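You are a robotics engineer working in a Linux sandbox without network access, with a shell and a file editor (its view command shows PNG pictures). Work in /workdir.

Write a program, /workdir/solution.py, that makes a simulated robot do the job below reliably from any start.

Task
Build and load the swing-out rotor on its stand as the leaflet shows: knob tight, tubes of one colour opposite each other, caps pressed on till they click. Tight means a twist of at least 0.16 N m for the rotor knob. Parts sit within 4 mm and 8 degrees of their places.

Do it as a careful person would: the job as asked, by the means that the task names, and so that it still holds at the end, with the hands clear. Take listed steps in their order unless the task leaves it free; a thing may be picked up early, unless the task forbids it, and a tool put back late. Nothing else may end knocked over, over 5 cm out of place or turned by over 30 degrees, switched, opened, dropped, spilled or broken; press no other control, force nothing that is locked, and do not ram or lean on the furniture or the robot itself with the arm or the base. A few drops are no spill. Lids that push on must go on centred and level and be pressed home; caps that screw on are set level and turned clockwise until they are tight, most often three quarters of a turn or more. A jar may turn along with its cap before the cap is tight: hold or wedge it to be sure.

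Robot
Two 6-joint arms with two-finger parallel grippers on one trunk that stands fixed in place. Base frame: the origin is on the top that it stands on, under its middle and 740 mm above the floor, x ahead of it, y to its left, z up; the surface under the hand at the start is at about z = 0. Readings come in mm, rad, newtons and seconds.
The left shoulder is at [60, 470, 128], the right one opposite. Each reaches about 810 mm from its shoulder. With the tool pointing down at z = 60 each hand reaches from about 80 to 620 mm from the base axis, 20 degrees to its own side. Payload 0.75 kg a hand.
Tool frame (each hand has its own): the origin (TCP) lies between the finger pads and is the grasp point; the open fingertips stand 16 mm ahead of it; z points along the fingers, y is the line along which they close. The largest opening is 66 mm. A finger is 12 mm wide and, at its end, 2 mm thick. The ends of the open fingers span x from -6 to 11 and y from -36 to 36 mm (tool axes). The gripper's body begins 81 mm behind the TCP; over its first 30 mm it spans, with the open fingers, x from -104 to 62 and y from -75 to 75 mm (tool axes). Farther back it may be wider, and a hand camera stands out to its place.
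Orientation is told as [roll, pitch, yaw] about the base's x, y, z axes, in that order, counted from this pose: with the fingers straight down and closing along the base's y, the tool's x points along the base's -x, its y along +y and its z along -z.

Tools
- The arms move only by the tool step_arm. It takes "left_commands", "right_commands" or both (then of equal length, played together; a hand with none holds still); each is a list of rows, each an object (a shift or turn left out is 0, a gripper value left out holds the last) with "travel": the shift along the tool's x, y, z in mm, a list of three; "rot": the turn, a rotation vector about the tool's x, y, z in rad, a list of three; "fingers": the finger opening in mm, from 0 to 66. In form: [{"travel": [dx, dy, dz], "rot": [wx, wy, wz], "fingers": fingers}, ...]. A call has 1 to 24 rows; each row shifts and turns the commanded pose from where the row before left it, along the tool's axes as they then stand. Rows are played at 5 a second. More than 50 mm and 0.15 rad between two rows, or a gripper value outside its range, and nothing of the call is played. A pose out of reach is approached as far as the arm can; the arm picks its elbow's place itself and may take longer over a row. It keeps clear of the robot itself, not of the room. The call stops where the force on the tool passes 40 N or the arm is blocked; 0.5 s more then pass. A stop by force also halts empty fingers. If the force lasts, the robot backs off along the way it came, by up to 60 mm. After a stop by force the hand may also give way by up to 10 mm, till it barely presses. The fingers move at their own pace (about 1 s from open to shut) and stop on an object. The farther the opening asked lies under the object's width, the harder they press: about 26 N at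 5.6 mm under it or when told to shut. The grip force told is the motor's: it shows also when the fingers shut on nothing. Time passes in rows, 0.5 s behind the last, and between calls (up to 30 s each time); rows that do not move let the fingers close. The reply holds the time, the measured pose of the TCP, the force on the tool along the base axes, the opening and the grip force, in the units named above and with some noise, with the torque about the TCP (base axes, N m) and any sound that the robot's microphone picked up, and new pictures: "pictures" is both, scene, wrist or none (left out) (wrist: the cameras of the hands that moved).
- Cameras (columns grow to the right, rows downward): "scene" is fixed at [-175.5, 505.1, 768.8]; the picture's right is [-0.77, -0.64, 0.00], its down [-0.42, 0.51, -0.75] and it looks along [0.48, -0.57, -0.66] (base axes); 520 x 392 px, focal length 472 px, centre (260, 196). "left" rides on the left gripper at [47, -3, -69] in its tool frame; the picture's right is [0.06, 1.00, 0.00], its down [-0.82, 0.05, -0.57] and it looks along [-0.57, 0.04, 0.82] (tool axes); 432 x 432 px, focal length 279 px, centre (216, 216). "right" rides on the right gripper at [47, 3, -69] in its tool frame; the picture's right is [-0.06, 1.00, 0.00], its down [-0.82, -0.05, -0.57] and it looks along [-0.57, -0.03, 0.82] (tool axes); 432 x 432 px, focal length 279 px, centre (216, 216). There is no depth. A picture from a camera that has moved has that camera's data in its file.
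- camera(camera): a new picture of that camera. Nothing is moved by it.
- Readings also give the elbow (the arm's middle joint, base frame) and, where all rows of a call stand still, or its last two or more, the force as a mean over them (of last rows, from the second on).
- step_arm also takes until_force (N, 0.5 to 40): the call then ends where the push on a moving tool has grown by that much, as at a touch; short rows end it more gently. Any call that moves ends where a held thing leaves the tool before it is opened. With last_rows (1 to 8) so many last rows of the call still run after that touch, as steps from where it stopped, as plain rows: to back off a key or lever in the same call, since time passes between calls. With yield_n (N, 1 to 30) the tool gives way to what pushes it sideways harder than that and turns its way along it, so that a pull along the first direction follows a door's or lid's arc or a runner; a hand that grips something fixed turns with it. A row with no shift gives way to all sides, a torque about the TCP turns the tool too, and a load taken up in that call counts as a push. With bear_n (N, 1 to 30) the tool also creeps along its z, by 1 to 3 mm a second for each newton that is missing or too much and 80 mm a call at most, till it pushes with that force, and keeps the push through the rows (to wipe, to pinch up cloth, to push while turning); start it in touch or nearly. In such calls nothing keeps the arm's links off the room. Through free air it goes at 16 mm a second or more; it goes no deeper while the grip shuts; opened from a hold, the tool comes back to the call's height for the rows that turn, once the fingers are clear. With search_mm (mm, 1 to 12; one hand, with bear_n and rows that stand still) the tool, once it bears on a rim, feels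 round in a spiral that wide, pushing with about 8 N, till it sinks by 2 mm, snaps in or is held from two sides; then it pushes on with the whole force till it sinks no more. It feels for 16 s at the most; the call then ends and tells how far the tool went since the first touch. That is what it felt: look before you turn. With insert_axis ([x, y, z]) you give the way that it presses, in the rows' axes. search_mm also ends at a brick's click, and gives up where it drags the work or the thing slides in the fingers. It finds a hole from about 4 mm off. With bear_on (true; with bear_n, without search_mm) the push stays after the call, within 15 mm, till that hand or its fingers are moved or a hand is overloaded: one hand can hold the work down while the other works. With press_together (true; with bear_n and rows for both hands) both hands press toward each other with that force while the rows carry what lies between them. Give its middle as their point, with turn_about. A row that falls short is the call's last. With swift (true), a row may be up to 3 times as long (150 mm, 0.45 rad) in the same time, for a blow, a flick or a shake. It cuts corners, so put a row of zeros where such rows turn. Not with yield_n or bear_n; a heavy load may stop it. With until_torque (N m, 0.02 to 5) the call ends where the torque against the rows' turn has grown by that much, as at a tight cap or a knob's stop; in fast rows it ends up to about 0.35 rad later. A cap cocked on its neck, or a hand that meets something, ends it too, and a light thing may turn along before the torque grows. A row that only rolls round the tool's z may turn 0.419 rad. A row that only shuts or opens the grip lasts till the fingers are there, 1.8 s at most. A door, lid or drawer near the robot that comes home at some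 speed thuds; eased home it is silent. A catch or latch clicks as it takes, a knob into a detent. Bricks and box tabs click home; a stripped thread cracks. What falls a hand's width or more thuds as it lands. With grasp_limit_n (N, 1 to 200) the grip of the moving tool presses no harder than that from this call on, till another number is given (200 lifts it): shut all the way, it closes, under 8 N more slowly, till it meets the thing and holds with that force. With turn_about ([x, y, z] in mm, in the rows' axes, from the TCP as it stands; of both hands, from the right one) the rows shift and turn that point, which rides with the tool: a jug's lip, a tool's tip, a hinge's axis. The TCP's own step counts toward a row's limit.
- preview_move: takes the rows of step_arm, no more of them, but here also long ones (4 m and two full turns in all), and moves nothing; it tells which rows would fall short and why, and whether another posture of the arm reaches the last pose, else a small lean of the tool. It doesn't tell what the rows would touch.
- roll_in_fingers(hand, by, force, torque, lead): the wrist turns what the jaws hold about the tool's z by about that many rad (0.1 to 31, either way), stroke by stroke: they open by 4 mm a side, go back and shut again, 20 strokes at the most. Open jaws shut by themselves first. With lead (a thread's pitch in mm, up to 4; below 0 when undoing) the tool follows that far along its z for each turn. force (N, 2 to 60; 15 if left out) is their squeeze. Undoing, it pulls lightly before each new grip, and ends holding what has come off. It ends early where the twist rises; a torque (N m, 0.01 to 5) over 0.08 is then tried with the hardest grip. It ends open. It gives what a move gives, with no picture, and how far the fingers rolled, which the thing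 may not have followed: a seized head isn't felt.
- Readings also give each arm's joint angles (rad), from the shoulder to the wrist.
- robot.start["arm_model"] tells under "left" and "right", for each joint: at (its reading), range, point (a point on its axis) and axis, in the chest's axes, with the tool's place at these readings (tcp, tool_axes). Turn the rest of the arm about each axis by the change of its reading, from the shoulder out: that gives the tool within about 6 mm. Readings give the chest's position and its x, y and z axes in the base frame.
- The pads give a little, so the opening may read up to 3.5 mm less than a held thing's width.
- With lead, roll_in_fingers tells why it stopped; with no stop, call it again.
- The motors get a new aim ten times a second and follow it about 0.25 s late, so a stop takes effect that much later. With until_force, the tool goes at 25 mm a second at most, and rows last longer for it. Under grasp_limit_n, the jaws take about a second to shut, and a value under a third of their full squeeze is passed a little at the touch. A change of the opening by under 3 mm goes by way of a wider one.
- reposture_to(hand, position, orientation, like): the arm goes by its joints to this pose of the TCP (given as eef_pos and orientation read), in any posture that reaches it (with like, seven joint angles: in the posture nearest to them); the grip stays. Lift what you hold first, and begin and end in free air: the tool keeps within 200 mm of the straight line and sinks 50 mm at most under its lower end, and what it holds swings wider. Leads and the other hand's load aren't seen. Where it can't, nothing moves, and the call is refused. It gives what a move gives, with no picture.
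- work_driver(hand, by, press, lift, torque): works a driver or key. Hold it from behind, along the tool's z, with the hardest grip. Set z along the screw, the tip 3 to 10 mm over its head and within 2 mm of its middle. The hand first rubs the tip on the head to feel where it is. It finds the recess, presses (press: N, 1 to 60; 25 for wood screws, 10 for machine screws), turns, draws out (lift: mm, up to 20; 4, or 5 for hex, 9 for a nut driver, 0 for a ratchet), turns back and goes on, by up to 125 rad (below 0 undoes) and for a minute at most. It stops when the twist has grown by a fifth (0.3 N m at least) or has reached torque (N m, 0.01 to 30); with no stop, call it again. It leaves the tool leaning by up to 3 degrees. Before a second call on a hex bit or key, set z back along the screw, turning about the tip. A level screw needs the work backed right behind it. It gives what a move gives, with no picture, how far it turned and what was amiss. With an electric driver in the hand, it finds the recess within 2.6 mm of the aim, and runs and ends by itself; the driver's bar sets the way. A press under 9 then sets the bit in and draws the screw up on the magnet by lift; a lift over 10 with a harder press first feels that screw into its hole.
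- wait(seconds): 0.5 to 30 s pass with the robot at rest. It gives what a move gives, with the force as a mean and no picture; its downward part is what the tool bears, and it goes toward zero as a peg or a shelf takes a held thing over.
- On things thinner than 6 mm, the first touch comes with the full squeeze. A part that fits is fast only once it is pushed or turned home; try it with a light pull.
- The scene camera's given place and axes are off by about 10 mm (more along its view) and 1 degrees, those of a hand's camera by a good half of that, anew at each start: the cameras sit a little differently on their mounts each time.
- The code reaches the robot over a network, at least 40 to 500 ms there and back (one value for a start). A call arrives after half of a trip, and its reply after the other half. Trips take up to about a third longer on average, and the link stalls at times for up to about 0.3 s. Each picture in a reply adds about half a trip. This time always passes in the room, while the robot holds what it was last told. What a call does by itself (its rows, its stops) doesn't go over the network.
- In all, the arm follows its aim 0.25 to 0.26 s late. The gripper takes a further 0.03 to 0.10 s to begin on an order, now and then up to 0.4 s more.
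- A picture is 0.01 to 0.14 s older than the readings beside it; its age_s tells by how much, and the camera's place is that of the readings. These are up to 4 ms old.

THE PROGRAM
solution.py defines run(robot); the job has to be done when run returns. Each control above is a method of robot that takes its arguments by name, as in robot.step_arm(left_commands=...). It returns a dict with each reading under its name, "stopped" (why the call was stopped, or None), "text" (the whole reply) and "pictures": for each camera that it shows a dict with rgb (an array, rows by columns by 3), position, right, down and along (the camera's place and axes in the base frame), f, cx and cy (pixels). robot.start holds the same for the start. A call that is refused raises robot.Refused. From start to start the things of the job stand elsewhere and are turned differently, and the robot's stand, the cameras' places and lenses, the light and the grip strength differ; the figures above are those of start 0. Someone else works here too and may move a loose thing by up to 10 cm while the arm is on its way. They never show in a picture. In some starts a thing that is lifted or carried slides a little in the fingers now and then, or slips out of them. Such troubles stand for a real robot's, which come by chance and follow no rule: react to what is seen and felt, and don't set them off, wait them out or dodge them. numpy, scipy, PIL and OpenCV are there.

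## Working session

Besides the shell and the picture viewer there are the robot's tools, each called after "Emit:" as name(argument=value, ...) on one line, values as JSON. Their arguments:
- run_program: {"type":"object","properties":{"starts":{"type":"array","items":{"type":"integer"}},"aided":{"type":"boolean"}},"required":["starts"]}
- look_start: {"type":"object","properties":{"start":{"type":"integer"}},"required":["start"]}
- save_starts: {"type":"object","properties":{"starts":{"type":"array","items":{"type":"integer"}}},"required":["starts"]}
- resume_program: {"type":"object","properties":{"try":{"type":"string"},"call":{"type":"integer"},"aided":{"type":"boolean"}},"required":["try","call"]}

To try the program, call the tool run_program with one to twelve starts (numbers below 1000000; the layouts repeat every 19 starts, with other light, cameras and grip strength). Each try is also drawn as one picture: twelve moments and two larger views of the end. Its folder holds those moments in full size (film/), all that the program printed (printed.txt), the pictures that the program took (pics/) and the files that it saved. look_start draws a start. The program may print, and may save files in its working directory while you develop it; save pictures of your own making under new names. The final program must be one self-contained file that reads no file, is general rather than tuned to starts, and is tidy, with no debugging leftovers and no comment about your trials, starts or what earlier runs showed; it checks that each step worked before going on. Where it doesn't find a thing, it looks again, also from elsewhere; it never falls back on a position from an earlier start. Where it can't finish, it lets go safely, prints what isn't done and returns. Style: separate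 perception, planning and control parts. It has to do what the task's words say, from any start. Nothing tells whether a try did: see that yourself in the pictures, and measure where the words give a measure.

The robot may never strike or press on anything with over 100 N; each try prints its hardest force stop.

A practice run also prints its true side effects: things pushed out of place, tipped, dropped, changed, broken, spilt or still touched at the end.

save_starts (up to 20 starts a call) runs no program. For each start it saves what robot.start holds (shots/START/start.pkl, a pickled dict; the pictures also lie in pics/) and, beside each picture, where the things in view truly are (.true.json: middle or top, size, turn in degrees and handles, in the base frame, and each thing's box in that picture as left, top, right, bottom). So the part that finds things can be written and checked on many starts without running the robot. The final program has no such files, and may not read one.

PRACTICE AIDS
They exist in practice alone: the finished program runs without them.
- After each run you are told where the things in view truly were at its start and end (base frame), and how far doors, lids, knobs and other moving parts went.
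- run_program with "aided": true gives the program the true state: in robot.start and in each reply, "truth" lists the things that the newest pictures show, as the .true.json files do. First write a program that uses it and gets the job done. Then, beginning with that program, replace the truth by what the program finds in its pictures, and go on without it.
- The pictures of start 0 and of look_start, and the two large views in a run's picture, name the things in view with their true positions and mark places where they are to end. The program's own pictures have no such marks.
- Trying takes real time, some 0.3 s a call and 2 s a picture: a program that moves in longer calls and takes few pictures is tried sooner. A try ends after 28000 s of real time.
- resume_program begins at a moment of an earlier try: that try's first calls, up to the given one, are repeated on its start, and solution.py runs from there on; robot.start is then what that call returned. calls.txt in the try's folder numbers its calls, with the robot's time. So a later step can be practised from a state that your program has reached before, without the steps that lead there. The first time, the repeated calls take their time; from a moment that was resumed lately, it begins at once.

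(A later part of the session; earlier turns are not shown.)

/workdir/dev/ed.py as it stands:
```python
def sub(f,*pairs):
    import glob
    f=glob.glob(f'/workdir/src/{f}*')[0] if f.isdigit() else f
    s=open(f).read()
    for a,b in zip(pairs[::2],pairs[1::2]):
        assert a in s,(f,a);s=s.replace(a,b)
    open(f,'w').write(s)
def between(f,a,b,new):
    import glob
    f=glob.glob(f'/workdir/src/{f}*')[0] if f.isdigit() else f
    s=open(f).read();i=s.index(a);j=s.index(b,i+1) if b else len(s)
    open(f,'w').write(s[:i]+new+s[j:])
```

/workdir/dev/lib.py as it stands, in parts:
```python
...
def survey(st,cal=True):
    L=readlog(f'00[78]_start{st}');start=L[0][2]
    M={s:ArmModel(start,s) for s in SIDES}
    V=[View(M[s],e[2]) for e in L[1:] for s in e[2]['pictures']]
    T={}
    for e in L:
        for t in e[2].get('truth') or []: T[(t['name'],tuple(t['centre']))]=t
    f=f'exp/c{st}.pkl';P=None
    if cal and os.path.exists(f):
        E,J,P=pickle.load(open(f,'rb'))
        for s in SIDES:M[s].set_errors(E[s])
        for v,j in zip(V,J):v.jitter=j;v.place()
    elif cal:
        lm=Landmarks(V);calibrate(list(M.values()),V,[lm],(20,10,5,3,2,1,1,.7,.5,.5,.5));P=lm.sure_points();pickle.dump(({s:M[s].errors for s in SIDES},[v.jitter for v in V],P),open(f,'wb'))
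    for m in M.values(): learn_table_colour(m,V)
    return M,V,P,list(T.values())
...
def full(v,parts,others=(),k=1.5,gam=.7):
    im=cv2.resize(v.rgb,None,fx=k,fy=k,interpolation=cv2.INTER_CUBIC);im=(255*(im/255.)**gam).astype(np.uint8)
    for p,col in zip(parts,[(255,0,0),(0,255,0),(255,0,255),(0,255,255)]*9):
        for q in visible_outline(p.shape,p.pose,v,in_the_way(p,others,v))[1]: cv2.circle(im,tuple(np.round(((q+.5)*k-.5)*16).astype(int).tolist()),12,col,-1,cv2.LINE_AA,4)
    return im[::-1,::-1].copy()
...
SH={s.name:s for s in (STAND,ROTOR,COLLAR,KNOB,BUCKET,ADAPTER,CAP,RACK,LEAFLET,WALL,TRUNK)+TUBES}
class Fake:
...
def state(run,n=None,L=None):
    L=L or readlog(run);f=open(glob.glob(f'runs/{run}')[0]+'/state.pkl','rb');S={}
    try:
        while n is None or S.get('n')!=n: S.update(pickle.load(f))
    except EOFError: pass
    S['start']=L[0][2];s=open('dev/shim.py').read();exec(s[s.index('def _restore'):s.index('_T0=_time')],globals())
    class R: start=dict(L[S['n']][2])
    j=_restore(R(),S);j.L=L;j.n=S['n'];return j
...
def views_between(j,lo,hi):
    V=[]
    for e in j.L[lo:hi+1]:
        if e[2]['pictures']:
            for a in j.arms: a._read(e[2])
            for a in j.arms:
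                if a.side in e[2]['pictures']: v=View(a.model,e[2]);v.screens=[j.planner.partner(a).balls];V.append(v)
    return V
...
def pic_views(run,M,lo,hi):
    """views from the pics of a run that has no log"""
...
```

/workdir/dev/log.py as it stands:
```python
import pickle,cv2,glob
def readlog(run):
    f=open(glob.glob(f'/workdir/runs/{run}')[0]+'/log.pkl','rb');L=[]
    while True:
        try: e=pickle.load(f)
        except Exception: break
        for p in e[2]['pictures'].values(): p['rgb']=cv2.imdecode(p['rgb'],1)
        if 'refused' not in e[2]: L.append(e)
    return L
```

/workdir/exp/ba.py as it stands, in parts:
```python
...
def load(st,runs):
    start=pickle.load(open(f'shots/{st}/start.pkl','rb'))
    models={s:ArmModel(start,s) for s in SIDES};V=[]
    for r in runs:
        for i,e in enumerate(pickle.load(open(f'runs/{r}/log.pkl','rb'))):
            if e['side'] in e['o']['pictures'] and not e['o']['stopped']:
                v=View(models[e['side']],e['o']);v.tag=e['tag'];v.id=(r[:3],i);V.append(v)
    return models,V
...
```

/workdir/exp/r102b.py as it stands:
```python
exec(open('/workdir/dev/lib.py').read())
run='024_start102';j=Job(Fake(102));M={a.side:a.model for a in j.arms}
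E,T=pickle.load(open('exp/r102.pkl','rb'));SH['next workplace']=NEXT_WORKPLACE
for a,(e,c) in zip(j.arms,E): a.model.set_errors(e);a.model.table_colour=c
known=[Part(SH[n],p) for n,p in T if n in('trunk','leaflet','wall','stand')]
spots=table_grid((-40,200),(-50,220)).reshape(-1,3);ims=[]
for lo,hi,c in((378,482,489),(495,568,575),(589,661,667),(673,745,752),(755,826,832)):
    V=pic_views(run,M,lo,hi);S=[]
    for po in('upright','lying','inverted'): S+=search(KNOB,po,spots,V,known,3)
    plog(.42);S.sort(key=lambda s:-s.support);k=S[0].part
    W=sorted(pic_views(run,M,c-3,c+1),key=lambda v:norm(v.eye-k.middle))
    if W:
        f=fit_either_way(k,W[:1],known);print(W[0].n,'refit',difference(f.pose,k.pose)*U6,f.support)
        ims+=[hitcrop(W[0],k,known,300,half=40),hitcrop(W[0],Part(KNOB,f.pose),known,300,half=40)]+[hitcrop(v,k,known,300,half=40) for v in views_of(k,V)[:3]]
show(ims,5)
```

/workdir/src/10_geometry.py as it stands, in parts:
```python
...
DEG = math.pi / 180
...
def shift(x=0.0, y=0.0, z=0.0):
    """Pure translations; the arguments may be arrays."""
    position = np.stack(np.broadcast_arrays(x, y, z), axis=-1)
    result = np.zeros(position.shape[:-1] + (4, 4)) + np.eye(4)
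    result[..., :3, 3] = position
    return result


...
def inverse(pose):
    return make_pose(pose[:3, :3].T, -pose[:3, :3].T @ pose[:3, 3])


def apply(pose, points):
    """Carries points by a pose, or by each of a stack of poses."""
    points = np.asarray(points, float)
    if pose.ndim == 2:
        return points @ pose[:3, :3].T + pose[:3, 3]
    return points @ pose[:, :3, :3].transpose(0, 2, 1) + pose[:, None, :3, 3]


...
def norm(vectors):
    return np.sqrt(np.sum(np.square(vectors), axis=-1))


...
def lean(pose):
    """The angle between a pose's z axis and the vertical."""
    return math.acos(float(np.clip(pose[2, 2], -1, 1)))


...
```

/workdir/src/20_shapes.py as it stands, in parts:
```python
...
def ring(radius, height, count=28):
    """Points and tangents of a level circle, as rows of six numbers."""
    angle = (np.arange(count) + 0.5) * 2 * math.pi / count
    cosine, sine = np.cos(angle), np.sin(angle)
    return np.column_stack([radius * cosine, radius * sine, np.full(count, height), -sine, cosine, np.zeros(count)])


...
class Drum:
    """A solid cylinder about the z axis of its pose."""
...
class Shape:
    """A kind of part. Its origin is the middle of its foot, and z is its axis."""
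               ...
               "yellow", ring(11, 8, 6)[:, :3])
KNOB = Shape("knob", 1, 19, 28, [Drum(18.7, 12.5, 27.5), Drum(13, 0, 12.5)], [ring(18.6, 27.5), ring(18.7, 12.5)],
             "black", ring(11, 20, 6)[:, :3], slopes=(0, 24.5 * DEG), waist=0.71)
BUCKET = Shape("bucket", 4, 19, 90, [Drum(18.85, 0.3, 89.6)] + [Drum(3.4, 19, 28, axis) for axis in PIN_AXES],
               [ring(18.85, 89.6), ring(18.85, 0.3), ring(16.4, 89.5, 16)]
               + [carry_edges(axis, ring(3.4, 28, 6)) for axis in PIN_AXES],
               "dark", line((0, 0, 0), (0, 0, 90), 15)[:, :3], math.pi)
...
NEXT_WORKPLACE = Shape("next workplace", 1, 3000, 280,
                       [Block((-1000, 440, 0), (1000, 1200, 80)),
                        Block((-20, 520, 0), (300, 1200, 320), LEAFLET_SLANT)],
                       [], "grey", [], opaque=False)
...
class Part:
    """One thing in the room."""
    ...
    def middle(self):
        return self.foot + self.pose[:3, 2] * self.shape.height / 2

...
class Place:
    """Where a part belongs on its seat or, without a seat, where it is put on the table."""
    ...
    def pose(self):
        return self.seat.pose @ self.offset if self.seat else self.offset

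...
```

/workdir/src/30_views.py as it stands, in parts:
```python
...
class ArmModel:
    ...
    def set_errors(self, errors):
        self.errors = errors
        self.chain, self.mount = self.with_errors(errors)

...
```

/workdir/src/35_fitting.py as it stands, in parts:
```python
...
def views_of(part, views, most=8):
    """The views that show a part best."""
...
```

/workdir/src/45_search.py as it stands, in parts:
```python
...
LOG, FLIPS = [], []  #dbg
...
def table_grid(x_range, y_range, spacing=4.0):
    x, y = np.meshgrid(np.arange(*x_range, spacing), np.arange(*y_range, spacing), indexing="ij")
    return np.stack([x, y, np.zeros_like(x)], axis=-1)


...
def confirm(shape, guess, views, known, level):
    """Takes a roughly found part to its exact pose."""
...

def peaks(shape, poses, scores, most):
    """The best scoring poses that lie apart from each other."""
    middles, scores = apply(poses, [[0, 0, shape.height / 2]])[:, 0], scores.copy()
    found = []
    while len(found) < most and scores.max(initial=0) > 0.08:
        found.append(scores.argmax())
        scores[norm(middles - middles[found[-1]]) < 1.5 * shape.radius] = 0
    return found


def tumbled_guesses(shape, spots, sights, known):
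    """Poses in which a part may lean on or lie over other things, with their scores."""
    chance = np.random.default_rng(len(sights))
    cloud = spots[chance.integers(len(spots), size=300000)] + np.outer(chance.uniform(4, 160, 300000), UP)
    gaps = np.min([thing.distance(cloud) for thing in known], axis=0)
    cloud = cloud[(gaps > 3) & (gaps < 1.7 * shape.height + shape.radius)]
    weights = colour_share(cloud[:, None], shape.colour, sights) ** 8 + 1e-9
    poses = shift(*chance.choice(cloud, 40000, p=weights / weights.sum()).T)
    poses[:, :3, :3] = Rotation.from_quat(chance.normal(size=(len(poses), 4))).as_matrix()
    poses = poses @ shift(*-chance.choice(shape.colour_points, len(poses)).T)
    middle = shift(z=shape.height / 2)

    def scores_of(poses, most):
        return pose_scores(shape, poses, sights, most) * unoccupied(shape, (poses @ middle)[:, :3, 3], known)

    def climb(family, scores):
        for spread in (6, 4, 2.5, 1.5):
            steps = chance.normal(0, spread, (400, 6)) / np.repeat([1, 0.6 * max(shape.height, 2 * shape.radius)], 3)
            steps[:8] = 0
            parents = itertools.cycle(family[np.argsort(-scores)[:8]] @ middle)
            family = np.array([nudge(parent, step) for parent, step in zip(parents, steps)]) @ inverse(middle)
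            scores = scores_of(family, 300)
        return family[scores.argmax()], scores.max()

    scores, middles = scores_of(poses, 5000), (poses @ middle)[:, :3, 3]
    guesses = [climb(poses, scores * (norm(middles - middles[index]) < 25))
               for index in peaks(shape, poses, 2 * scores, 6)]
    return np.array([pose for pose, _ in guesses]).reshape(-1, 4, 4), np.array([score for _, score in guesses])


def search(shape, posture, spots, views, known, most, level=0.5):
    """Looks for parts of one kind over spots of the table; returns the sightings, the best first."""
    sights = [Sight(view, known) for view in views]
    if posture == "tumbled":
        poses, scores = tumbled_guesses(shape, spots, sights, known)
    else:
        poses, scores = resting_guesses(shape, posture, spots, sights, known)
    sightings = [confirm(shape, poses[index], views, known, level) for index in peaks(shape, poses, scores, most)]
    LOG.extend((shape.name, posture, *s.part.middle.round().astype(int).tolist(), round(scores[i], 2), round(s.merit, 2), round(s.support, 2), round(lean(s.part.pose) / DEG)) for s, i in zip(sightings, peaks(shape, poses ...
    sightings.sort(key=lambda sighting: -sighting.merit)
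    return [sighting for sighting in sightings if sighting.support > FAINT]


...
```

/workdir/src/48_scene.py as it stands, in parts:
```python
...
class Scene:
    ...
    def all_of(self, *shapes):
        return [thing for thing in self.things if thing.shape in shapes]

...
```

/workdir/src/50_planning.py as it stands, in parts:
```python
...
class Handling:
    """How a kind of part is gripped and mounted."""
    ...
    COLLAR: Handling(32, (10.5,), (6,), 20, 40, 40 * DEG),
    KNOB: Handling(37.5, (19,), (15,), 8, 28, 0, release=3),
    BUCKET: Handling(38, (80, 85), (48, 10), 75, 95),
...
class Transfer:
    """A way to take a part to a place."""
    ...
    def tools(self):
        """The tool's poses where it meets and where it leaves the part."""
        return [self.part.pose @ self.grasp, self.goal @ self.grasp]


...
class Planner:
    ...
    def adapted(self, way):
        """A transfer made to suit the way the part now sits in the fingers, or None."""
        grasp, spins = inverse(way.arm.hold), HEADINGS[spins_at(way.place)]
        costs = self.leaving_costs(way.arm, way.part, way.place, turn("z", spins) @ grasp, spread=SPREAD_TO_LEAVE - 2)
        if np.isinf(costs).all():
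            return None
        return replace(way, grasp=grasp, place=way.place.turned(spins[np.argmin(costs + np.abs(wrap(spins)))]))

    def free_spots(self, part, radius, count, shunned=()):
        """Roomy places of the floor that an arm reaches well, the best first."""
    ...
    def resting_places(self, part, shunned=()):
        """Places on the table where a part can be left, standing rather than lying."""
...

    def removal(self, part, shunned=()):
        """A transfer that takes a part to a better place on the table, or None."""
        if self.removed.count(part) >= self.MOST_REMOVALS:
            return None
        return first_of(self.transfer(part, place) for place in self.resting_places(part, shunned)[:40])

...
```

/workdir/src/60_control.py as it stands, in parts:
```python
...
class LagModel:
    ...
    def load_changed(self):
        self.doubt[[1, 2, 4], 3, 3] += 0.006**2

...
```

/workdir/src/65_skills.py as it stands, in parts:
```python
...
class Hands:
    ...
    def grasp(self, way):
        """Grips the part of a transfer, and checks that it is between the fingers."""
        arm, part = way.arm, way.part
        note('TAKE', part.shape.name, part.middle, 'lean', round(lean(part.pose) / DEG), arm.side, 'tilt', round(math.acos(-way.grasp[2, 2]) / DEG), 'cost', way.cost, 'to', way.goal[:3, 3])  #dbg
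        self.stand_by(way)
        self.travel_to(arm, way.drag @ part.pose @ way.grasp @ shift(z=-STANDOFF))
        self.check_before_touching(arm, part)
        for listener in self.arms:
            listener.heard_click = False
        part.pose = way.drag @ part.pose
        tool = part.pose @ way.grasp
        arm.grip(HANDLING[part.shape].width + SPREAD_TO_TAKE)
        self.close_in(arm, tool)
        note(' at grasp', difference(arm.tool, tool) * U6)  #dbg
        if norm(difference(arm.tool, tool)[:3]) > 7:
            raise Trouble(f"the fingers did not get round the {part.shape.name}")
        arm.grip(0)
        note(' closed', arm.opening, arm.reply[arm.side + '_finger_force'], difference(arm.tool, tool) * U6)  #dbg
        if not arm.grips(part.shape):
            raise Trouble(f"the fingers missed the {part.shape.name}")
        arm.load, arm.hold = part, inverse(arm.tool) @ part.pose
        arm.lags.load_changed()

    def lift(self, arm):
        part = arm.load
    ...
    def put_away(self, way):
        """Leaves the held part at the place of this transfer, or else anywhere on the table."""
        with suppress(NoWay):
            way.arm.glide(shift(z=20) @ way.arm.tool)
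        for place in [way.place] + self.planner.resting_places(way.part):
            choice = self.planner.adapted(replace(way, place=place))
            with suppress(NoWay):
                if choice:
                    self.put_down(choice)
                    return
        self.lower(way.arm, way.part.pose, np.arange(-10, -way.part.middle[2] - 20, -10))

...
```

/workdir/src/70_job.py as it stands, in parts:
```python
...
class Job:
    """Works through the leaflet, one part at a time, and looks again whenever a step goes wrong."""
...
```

View /workdir/v/m.jpg

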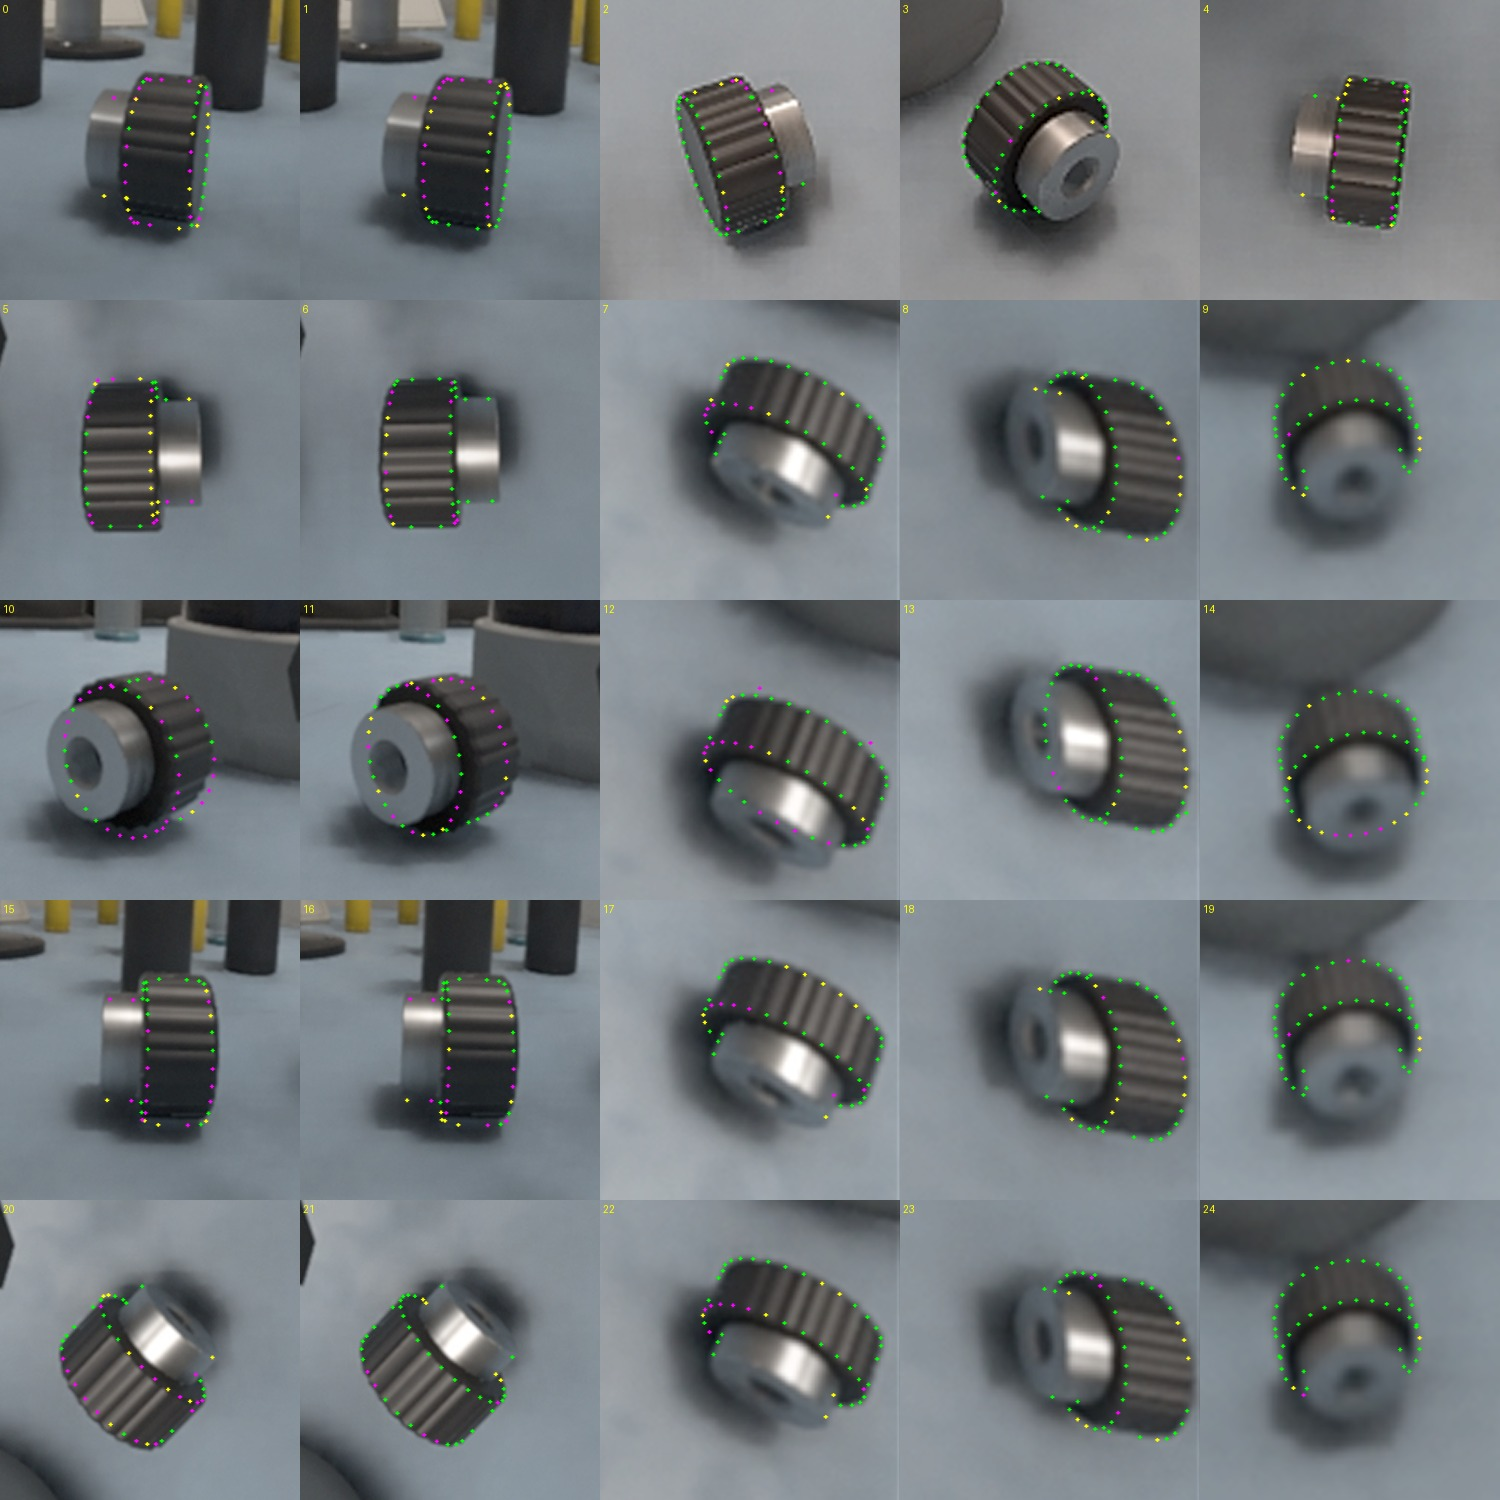

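```bash
cd /workdir && cat > /tmp/e.py <<'E'
exec(open('/workdir/dev/ed.py').read())
between('20','KNOB = Shape(','BUCKET = Shape(','''KNOB = Shape("knob", 1, 19, 28, [Drum(18.9, 11.3, 27.2), Drum(13.2, 0.1, 11.3)],
             [ring(18.6, 27.2), ring(18.9, 11.3), ring(13.2, 0.1, 20), ring(6.3, 0.1, 10)],
             "black", ring(11, 20, 6)[:, :3], slopes=(0, 26.5 * DEG), waist=0.69)
''')
sub('50','KNOB: Handling(37.5, (19,), (15,), 8, 28, 0, release=3)','KNOB: Handling(37.5, (18.5,), (15,), 8.5, 28, 0, release=3.5)')
sub('65','''        arm.load, arm.hold = part, inverse(arm.tool) @ part.pose
        arm.lags.load_changed()

    def lift''','''        centred = shift(y=-(inverse(arm.tool) @ tool)[1, 3])  # the closing fingers take the part to their middle
        arm.load, arm.hold = part, centred @ inverse(arm.tool) @ part.pose
        arm.lags.load_changed()

    def lift''')
E
python /tmp/e.py; sed -i 's/f=fit_either_way(k,W\[:1\],known);print(W\[0\].n,/print([round(fit_either_way(k,W[:1],known,l).support,2) for l in (.5,1,2,4)]);f=fit_either_way(k,W[:1],known,1.5);print(W[0].n,/' exp/r102b.py;  OMP_NUM_THREADS=1 python exp/r102b.py
```

```text
('knob', 'upright', 77, 63, 14, (0.19), (0.33), (0.48), 0)
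('knob', 'lying', 79, 65, 19, (0.2), (0.53), (0.68), 88)
('knob', 'inverted', 83, 64, 14, (0.16), (0.27), (0.47), 180)
[np.float64(0.72), np.float64(0.7), np.float64(0.71), np.float64(0.71)]
488 refit [ 0.27 -0.32  1.35  0.32 -0.45  0.19] 0.7033590203306536
('knob', 'upright', 77, 63, 14, (0.22), (0.34), (0.55), 0)
('knob', 'upright', 147, -51, 13, (0.21), (0.41), (0.45), 0)
('knob', 'lying', 79, 65, 19, (0.21), (0.52), (0.71), 90)
('knob', 'inverted', 146, -51, 14, (0.25), (0.39), (0.43), 180)
('knob', 'inverted', 84, 66, 14, (0.15), (0.22), (0.5), 180)
[np.float64(0.8), np.float64(0.81), np.float64(0.8), np.float64(0.8)]
574 refit [ 0.88 -0.56  0.14 -0.11  0.16  0.22] 0.8135732070716606
('knob', 'upright', 146, -52, 13, (0.22), (0.38), (0.45), 0)
('knob', 'upright', 76, 63, 14, (0.2), (0.31), (0.56), 0)
('knob', 'lying', 79, 63, 19, (0.2), (0.33), (0.49), 90)
('knob', 'inverted', 146, -51, 14, (0.25), (0.39), (0.44), 180)
('knob', 'inverted', 82, 64, 14, (0.16), (0.17), (0.49), 180)
[np.float64(0.37), np.float64(0.44), np.float64(0.5), np.float64(0.55)]
666 refit [ 2.22  4.72  1.95  0.    0.   -0.  ] 0.5037130274819334
('knob', 'upright', 147, -51, 13, (0.22), (0.4), (0.46), 0)
('knob', 'upright', 77, 63, 14, (0.18), (0.29), (0.54), 0)
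('knob', 'lying', 79, 65, 19, (0.22), (0.51), (0.71), 90)
('knob', 'inverted', 146, -51, 14, (0.24), (0.4), (0.45), 180)
('knob', 'inverted', 84, 66, 14, (0.15), (0.18), (0.5), 180)
[np.float64(0.68), np.float64(0.74), np.float64(0.77), np.float64(0.78)]
749 refit [ 0.59 -1.43  1.05 -0.07  0.1   0.13] 0.7594447997149912
('knob', 'upright', 147, -51, 14, (0.21), (0.4), (0.46), 0)
('knob', 'upright', 77, 63, 14, (0.2), (0.33), (0.56), 0)
('knob', 'upright', 179, -53, 14, (0.1), (0.12), (0.44), 0)
('knob', 'lying', 79, 65, 19, (0.21), (0.53), (0.71), 90)
('knob', 'inverted', 146, -51, 14, (0.24), (0.39), (0.43), 180)
('knob', 'inverted', 84, 65, 15, (0.15), (0.2), (0.51), 180)
('knob', 'inverted', 175, -50, 14, (0.08), (0.15), (0.43), 180)
[np.float64(0.68), np.float64(0.65), np.float64(0.64), np.float64(0.68)]
832 refit [-0.34 -2.02 -0.2  -0.02  0.08 -2.55] 0.6445984810075372
```

View /workdir/v/m.jpg

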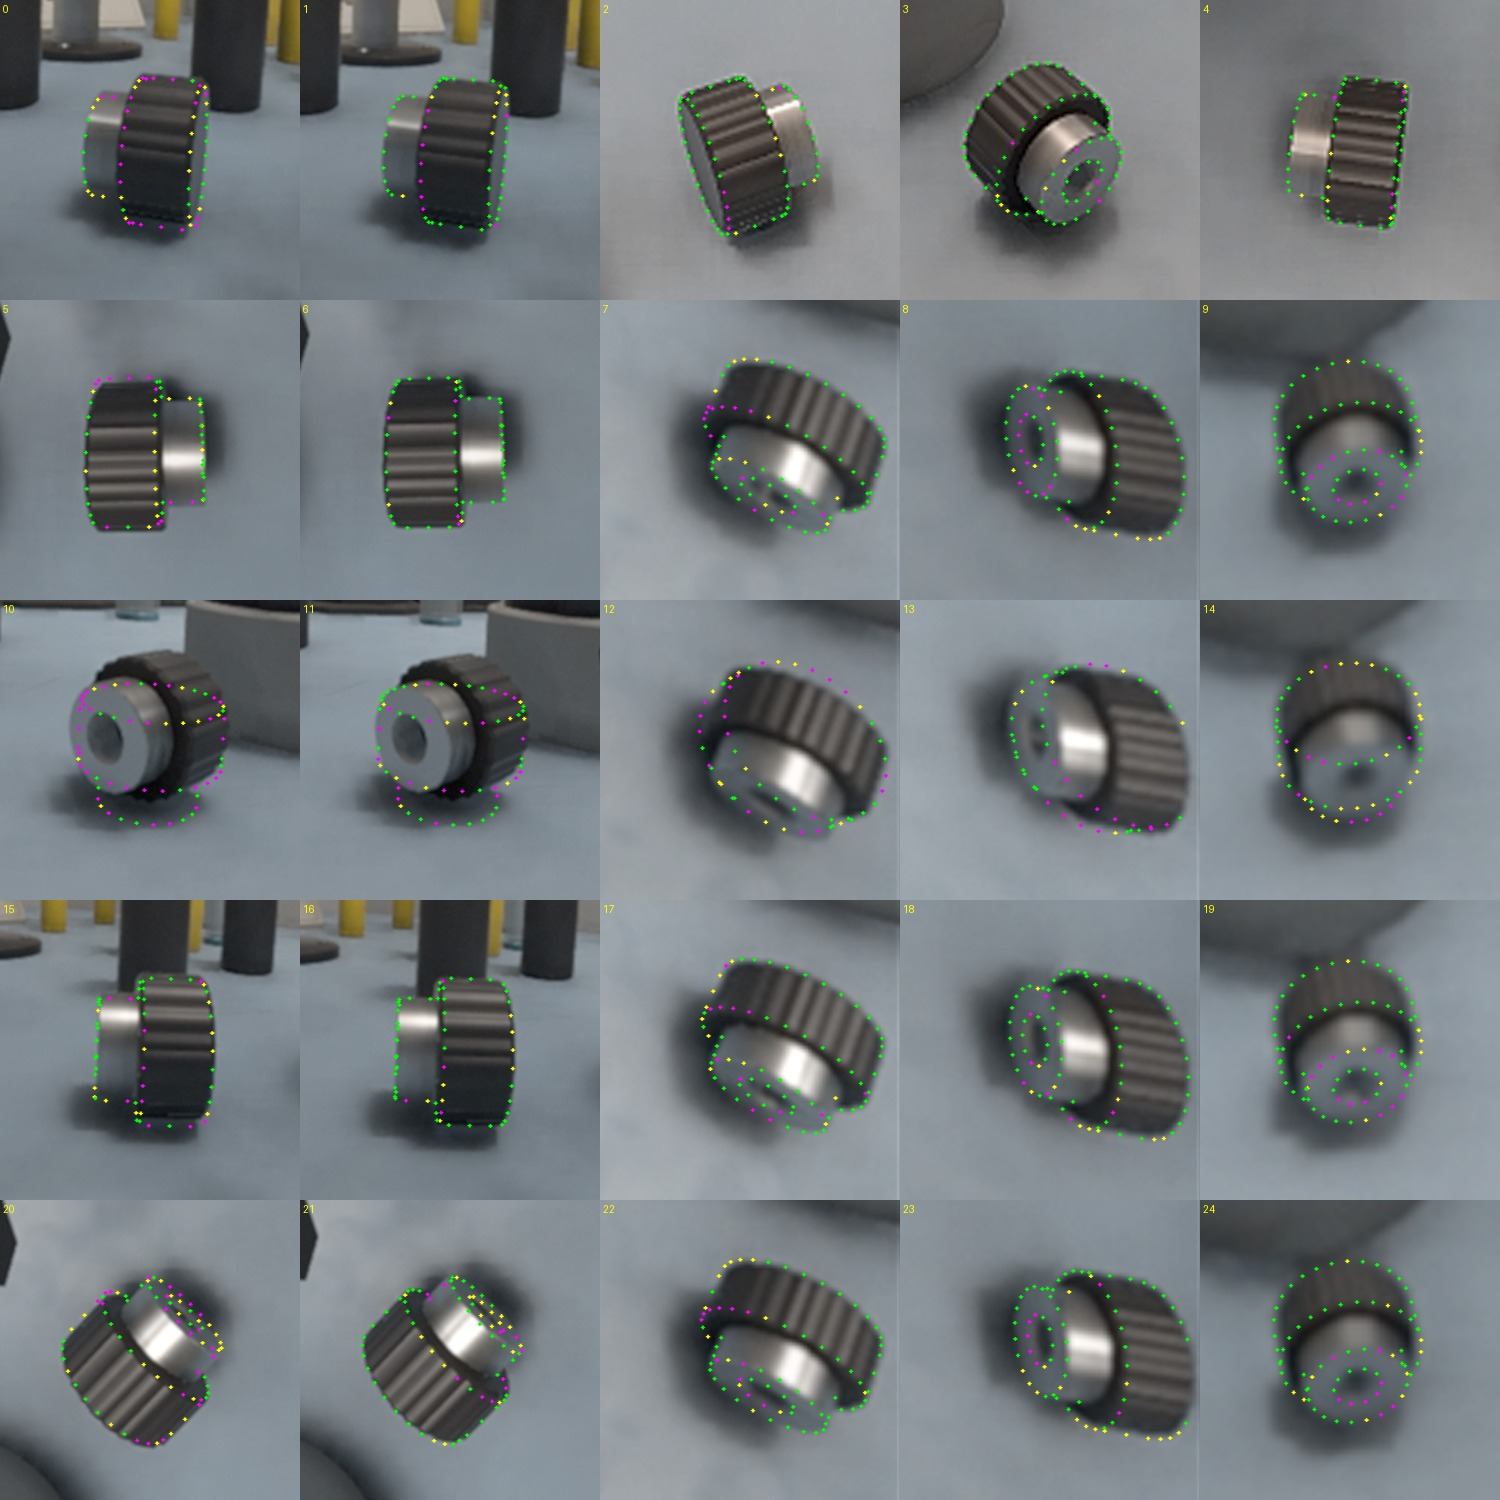

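```bash
cd /workdir && cat > /tmp/e.py <<'E'
exec(open('/workdir/dev/ed.py').read())
between('45','def peaks(','def tumbled_guesses','''def peaks(points, scores, most, apart):
    """Which points score best, of those that lie this far apart."""
    scores, found = scores.copy(), []
    while len(found) < most and scores.max(initial=0) > 0.08:
        found.append(scores.argmax())
        scores[norm(points - points[found[-1]]) < apart] = 0
    return found


''')
sub('45','for index in peaks(shape, poses, 2 * scores, 6)]','for index in peaks(middles, 2 * scores, 6, 1.5 * shape.radius)]')
between('45','    sightings = [confirm(shape, poses[index]','    sightings.sort(','''    middles, apart = apply(poses, [[0, 0, shape.height / 2]])[:, 0], 1.5 * shape.radius
    sightings = []
    for index in peaks(middles, scores, most, apart):
        nearby = scores * (norm(middles - middles[index]) < apart)
        guesses = poses[peaks(poses[:, :3, 2], nearby, 5 if shape is KNOB else 1, 0.4)]
        sightings.append(max((confirm(shape, guess, views, known, level) for guess in guesses),
                             key=lambda sighting: sighting.support))
        s = sightings[-1]; LOG.append((shape.name, posture, *s.part.middle.round().astype(int).tolist(), round(scores[index], 2), round(s.merit, 2), round(s.support, 2), round(lean(s.part.pose) / DEG)))  #dbg
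''')
E
python /tmp/e.py; grep -n "peaks(" src/*.py | cut -c1-150
cat > exp/kn5.py <<'E'
exec(open('/workdir/dev/lib.py').read())
SH['next workplace']=NEXT_WORKPLACE
cases=[('020_start68',[260,363,461,563]),('020_start70',[259,451]),('021_start75',[430,542]),('021_start78',[421,604,827]),('023_start98',[501,621]),('019_start64',[371,469])]
i=0
def save(tag,V,things,c):
    global i
    k=Part(KNOB,shift(*c)@shift(z=-14));V=views_of(k,V,14)
    pickle.dump((tag,V,[(p.shape.name,p.pose) for p in things if p.shape is not KNOB and p.shape.name in SH],c),open(f'exp/kn_{i}.pkl','wb'));i+=1
for run,cs in cases:
    L=readlog(run)
    for c in cs:
        j=state(run,c,L);K=j.scene.all_of(KNOB) or state(run,c+15,L).scene.all_of(KNOB)
        if K: save((run,c),views_between(j,c-78,c),j.scene.things,K[0].middle)
run='024_start102';j=Job(Fake(102));M={a.side:a.model for a in j.arms}
E,T=pickle.load(open('exp/r102.pkl','rb'))
for a,(e,c) in zip(j.arms,E): a.model.set_errors(e);a.model.table_colour=c
known=[Part(SH[n],p) for n,p in T if n in('trunk','leaflet','wall','stand')]+[Part(BUCKET,shift(146,-51))]
for lo,hi in((378,455),(495,568),(589,661)): save((run,hi),pic_views(run,M,lo,hi),known,np.array([79,65,19.]))
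print(i)
E
OMP_NUM_THREADS=1 python exp/kn5.py
cat > exp/kn6.py <<'E'
exec(open('/workdir/dev/lib.py').read())
SH['next workplace']=NEXT_WORKPLACE
base=KNOB.edges[:2]
VAR={'old':base,'boss':base+[ring(13.2,.1,20)],'b6.3':base+[ring(13.2,.1,20),ring(6.3,.1,10)],'b5.7':base+[ring(13.2,.1,20),ring(5.7,.4,8)]}
def one(f):
    tag,V,T,c=pickle.load(open(f,'rb'));known=[Part(SH[n],p) for n,p in T];out=f'{tag[0][9:]:>3} {tag[1]:4}'
    spots=table_grid((c[0]-50,c[0]+50),(c[1]-50,c[1]+50)).reshape(-1,3)
    for name,e in VAR.items():
        KNOB.edges=e;KNOB.__dict__.pop('lying_poses',None);out+=f' |{name}'
        for po in('upright','lying','inverted'):
            S=[s for s in search(KNOB,po,spots,V,known,2)];s=max(S,key=lambda s:s.support,default=None)
            out+=f' {s.support*100:.0f}'+(f'@{lean(s.part.pose)/DEG:3.0f}' if po=='lying' else '') if s else ' --'
    print(out,flush=True)
from multiprocessing import Pool
Pool(2,maxtasksperchild=1).map(one,sorted(glob.glob('exp/kn_*.pkl')),1)
E
time OMP_NUM_THREADS=1 python exp/kn6.py
```

```text
src/45_search.py:268:def peaks(points, scores, most, apart):
src/45_search.py:303:               for index in peaks(middles, 2 * scores, 6, 1.5 * shape.radius)]
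src/45_search.py:316:    for index in peaks(middles, scores, most, apart):
src/45_search.py:318:        guesses = poses[peaks(poses[:, :3, 2], nearby, 5 if shape is KNOB else 1, 0.4)]
18
 68  363 |old 56 79@ 89 49 |boss 52 79@ 89 49 |b6.3 52 78@ 89 51 |b5.7 52 78@ 89 51
 68  260 |old 51 64@ 60 80 |boss 53 65@ 63 81 |b6.3 53 62@ 62 79 |b5.7 53 61@ 67 81
 78  827 |old 50 77@ 89 48 |boss 49 78@ 89 49 |b6.3 49 77@ 89 50 |b5.7 49 77@ 89 49
 98  621 |old 44 70@ 91 43 |boss 43 70@ 90 42 |b6.3 43 69@ 90 44 |b5.7 43 69@ 90 43
 64  371 |old 53 87@ 90 47 |boss 54 85@ 89 52 |b6.3 54 85@ 90 51 |b5.7 54 85@ 90 51
 98  501 |old 48 55@ 63 72 |boss 47 56@ 63 74 |b6.3 47 56@ 62 73 |b5.7 47 53@ 61 73
102  455 |old 56 79@ 90 58 |boss 55 75@ 90 53 |b6.3 55 72@ 90 53 |b5.7 55 73@ 89 52
 64  469 |old 81 57@123 50 |boss 80 52@ 62 39 |b6.3 80 52@ 62 36 |b5.7 80 52@ 62 35
102  568 |old 57 78@ 90 57 |boss 55 74@ 90 52 |b6.3 55 72@ 90 51 |b5.7 55 72@ 90 --
102  661 |old 56 77@ 89 58 |boss 56 74@ 89 54 |b6.3 56 71@ 90 53 |b5.7 56 72@ 89 54
 68  461 |old 57 81@ 89 50 |boss 57 80@ 89 51 |b6.3 57 79@ 89 47 |b5.7 57 80@ 89 51
 68  563 |old 60 84@ 89 55 |boss 59 82@ 89 50 |b6.3 59 80@ 89 50 |b5.7 59 82@ 89 50
 70  259 |old 49 75@ 64 44 |boss 49 70@ 64 39 |b6.3 49 70@ 64 36 |b5.7 49 70@ 64 37
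 75  430 |old 51 62@ 59 80 |boss 53 50@ 38 81 |b6.3 53 50@ 38 78 |b5.7 53 51@ 60 81
 70  451 |old 77 67@ 46 54 |boss 77 58@ 63 50 |b6.3 77 58@ 63 45 |b5.7 77 58@ 63 46
 75  542 |old 49 77@ 62 50 |boss 49 78@ 62 44 |b6.3 49 78@ 62 44 |b5.7 49 78@ 62 44
 78  421 |old 77 70@ 13 46 |boss 76 52@ 62 41 |b6.3 76 52@ 62 -- |b5.7 76 52@ 62 36
 78  604 |old 56 62@ 59 76 |boss 55 59@114 82 |b6.3 55 58@ 65 80 |b5.7 55 58@ 65 83
real	3m6.618s
user	6m0.967s
sys	0m1.272s
```

```bash
cd /workdir && cat > /tmp/e.py <<'E'
exec(open('/workdir/dev/ed.py').read())
sub('20','ring(6.3, 0.1, 10)]','ring(5.9, 0.3, 8)]')
sub('50','''    def removal(self, part, shunned=()):''','''    def landings(self, arm):
        """Places just over the table where the held part can be let go as it hangs in the fingers."""
        part, balls = arm.load, arm.balls
        lowest = min(*apply(part.pose, part.shape.skin)[:, 2], *balls.centres[:, 2] - balls.radii - 3)
        hanging = shift(*-part.middle[:2], -lowest) @ part.pose
        return [Place(part.shape, None, spot @ hanging) for spot in self.free_spots(part, part.size, 16)]

    def removal(self, part, shunned=()):''')
sub('65','for place in [way.place] + self.planner.resting_places(way.part):','for place in [way.place, *self.planner.resting_places(way.part), *self.planner.landings(way.arm)]:')
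E
python /tmp/e.py; cat > exp/land.py <<'E'
exec(open('/workdir/dev/lib.py').read())
j=state('025_start102',195);a=j.arms[1];p=a.load;print(p.middle,lean(p.pose)/DEG)
w=Transfer(a,p,inverse(a.hold),None,0,np.eye(4))
for pl in j.planner.landings(a):
    c=j.planner.adapted(replace(w,place=pl));print(pl.pose[:3,3],c and (c.hover,lean(c.goal)/DEG,180-lean(c.tools[1])/DEG))
L=readlog('023_start98')
for t in [e for e in L if e[2].get('truth') and e[2]['pictures']][-1][2]['truth']: print(t)
E
OMP_NUM_THREADS=1 python exp/land.py; cat start0/pics/000_scene.json | head -30
```

```text
[340.89 -90.45 167.96] 19.814661295369355
[383.04 217.75   8.43] None
[  67.04 -102.25    8.43] (40, 19.814661295369355, 12.527531942170981)
[107.04 133.75   8.43] (40, 19.814661295369355, 10.508843086187738)
[ 495.04 -362.25    8.43] None
[383.04 145.75   8.43] None
[ 291.04 -242.25    8.43] None
[319.04 257.75   8.43] None
[479.04 241.75   8.43] None
[ 63.04 189.75   8.43] None
[115.04  53.75   8.43] (40, 19.814661295369355, 10.508843086187738)
[ 455.04 -514.25    8.43] None
[351.04  81.75   8.43] (40, 19.814661295369355, 10.508843086187738)
[ 335.04 -394.25    8.43] (40, 19.814661295369355, 10.508843086187738)
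[  63.04 -218.25    8.43] None
[ 567.04 -374.25    8.43] (40, 19.814661295369355, 11.127883477050034)
[ 183.04 -110.25    8.43] None
{'name': 'rotor', 'centre': [397.0, -140.0, 95.0], 'size': [168.0, 168.0, 38.0], 'yaw': 90.0, 'tilt': 0, 'foot_top_z': [76.0, 114.0]}
{'name': 'brass collar', 'centre': [397.0, -140.0, 120.0], 'size': [32.0, 32.0, 12.0], 'yaw': -160.0, 'tilt': 0, 'foot_top_z': [114.0, 126.0]}
{'name': 'rotor bucket', 'centre': [469.0, -141.0, 65.0], 'size': [38.0, 56.0, 90.0], 'yaw': -180.0, 'tilt': 0, 'foot_top_z': [20.0, 110.0]}
{'name': 'tube adapter', 'centre': [397.0, -213.0, 74.0], 'size': [30.0, 30.0, 99.0], 'yaw': 78.0, 'tilt': 0, 'foot_top_z': [24.0, 123.0]}
{'name': 'red sample tube', 'centre': [394.0, -67.0, 90.0], 'size': [22.0, 22.0, 120.0], 'yaw': 175.0, 'tilt': 0, 'foot_top_z': [30.0, 150.0]}
{'name': 'rotor bucket', 'centre': [397.0, -212.0, 65.0], 'size': [38.0, 56.0, 90.0], 'yaw': -90.0, 'tilt': 0, 'foot_top_z': [20.0, 110.0]}
{'name': 'tube adapter', 'centre': [468.0, -141.0, 74.0], 'size': [30.0, 30.0, 99.0], 'yaw': -176.0, 'tilt': 0, 'foot_top_z': [24.0, 123.0]}
{'name': 'blue sample tube', 'centre': [467.0, -141.0, 90.0], 'size': [22.0, 22.0, 120.0], 'yaw': -139.0, 'tilt': 0, 'foot_top_z': [30.0, 150.0]}
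{'name': 'rotor bucket', 'centre': [325.0, -141.0, 65.0], 'size': [38.0, 56.0, 90.0], 'yaw': 179.0, 'tilt': 0, 'foot_top_z': [20.0, 110.0]}
{'name': 'tube adapter', 'centre': [395.0, -67.0, 74.0], 'size': [30.0, 30.0, 99.0], 'yaw': 150.0, 'tilt': 0, 'foot_top_z': [24.0, 123.0]}
{'name': 'red sample tube', 'centre': [397.0, -214.0, 90.0], 'size': [22.0, 22.0, 120.0], 'yaw': -172.0, 'tilt': 0, 'foot_top_z': [30.0, 150.0]}
{'name': 'rotor bucket', 'centre': [395.0, -68.0, 65.0], 'size': [38.0, 56.0, 90.0], 'yaw': -90.0, 'tilt': 0, 'foot_top_z': [20.0, 110.0]}
{'name': 'tube adapter', 'centre': [325.0, -141.0, 74.0], 'size': [30.0, 30.0, 99.0], 'yaw': -123.0, 'tilt': 0, 'foot_top_z': [24.0, 123.0]}
{'name': 'blue sample tube', 'centre': [326.0, -141.0, 90.0], 'size': [22.0, 22.0, 120.0], 'yaw': -30.0, 'tilt': 0, 'foot_top_z': [30.0, 150.0]}
{'name': 'rotor knob', 'centre': [397.0, -140.0, 140.0], 'size': [38.0, 38.0, 28.0], 'yaw': -87.0, 'tilt': 0, 'foot_top_z': [126.0, 154.0]}
{'name': 'bucket cap', 'centre': [397.0, -213.0, 130.0], 'size': [45.0, 45.0, 55.0], 'yaw': 60.0, 'tilt': 0, 'foot_top_z': [102.0, 157.0]}
{"position": [-175.5, 505.1, 768.8], "right": [-0.7689, -0.6394, 0.0], "down": [-0.425, 0.5111, -0.7471], "along": [0.4777, -0.5744, -0.6647], "f": 472.3, "cx": 260.0, "cy": 196.0, "age_s": 0.102}
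```

View /workdir/start0/pics/000_scene.png

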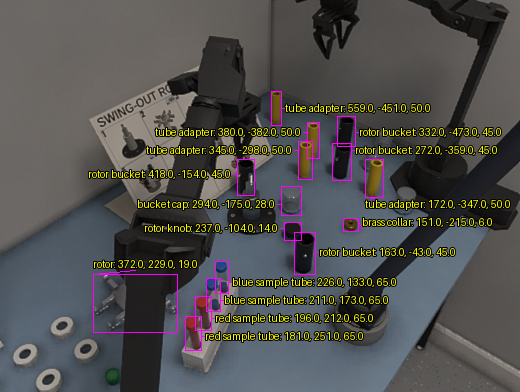

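```bash
cd /workdir && cat > dev/endoff.py <<'E'
import pickle,glob,sys,numpy as np
np.set_printoptions(suppress=True,linewidth=200,precision=1)
A=[]
for d in sorted(sum([glob.glob('/workdir/runs/'+p) for p in sys.argv[1:]],[])):
    try: f=open(d+'/log.pkl','rb')
    except: continue
    T=None
    while True:
        try: e=pickle.load(f)
        except Exception: break
        t=e[2].get('truth')
        if t and e[2]['pictures'] and len(t)>=15: T=t
    if not T: continue
    r=[t for t in T if t['name']=='rotor'][0];c=np.array(r['centre'][:2]);O=np.full((4,3,2),np.nan)
    for t in T:
        k={'rotor bucket':0,'tube adapter':1,'red sample tube':2,'blue sample tube':2}.get(t['name'])
        if k is None or t['centre'][2] not in range((65,74,90)[k]-1,(65,74,90)[k]+2): continue
        z=complex(*(t['centre'][:2]-c));q=round(np.angle(z)/(np.pi/2));z*=np.exp(-1j*q*np.pi/2);O[q%4,k]=z.real-72,z.imag
    if np.isnan(O).any(): continue
    A.append(O);print(d[-12:],'yaw',(r['yaw']+45)%90-45,'tang b',O[:,0,1].round().astype(int),'a',O[:,1,1].round().astype(int),'t',O[:,2,1].round().astype(int),'rad t',O[:,2,0].round().astype(int),'max',np.hypot(O[...,0],O[...,1]).max().round(1))
A=np.array(A);print('rms',np.sqrt((A**2).mean((0,1))).round(2).tolist())
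E
python dev/endoff.py '019*' '02[0-3]*'
```

```text
/019_start61 yaw 0.0 tang b [1 0 1 0] a [0 1 1 0] t [1 2 2 0] rad t [-1 -1  1  1] max 2.2
/019_start62 yaw 1.0 tang b [0 0 1 0] a [0 0 1 0] t [ 1  0  1 -1] rad t [-2  2  1  0] max 2.2
/019_start66 yaw 0.0 tang b [1 2 2 0] a [ 1  3  3 -1] t [ 1  4  3 -1] rad t [-3 -1  1  1] max 4.1
/020_start69 yaw -1.0 tang b [ 0  1 -1 -2] a [ 0  1 -1 -2] t [ 1  1  0 -1] rad t [-1 -2  0  0] max 2.2
/020_start70 yaw 1.0 tang b [1 1 0 0] a [1 0 0 0] t [0 0 0 0] rad t [ 0  0 -2 -1] max 2.0
/020_start71 yaw 1.0 tang b [2 2 2 2] a [2 1 1 3] t [1 1 1 3] rad t [ 1 -2 -1 -1] max 3.2
/020_start72 yaw 0.0 tang b [-1 -1  0 -1] a [-2 -1  1 -1] t [-2  0  0 -2] rad t [-2  0 -1  1] max 2.8
/021_start77 yaw 0.0 tang b [-1 -2 -2  0] a [-1 -1 -2  0] t [-1 -1 -1  0] rad t [ 0  1 -1  2] max 2.2
/021_start79 yaw -1.0 tang b [-2  0  0  0] a [-1 -1  1  1] t [-2  0  1  1] rad t [ 0 -1  0  0] max 2.0
/021_start80 yaw -1.0 tang b [-3 -3 -3 -3] a [-3 -3 -3 -3] t [-4 -4 -3 -4] rad t [-2 -1 -1  1] max 4.5
/021_start81 yaw -1.0 tang b [ 0 -3 -2 -1] a [ 0 -2 -3  0] t [ 1 -3 -3 -1] rad t [ 1  1 -1 -1] max 3.2
/021_start82 yaw 0.0 tang b [-2  1  1  0] a [-2  1  1  0] t [-2  2  2 -1] rad t [ 0 -1  0  1] max 2.2
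023_start100 yaw 0.0 tang b [ 0 -1  1  1] a [ 1 -1  1  1] t [ 1 -2  2  1] rad t [ 1  0  0 -1] max 2.0
023_start101 yaw 0.0 tang b [ 0  1 -1  0] a [ 0  2  0 -1] t [0 2 0 0] rad t [ 1 -1  1  0] max 2.2
023_start104 yaw 1.0 tang b [3 3 1 1] a [3 2 0 1] t [3 2 0 1] rad t [ 1  0  0 -1] max 3.2
/023_start93 yaw 0.0 tang b [ 0  0 -1  1] a [ 0  0 -2  0] t [ 1 -1 -2  0] rad t [ 0  1 -2 -2] max 2.8
/023_start94 yaw 0.0 tang b [-1  1 -1  0] a [-1  2  0  0] t [-2  3 -1  0] rad t [ 1 -1  0  1] max 3.2
/023_start97 yaw 1.0 tang b [3 0 1 1] a [2 1 1 1] t [3 1 2 0] rad t [1 2 1 1] max 3.2
/023_start98 yaw 0.0 tang b [-1  2  1  0] a [-1  2  1  0] t [-1  3  1  0] rad t [-2  1 -1  2] max 3.2
/023_start99 yaw 0.0 tang b [0 0 0 0] a [-1 -1  0 -1] t [-2 -1  1 -1] rad t [-1 -2  0  2] max 2.2
rms [[0.57, 1.39], [0.81, 1.44], [1.19, 1.74]]
```

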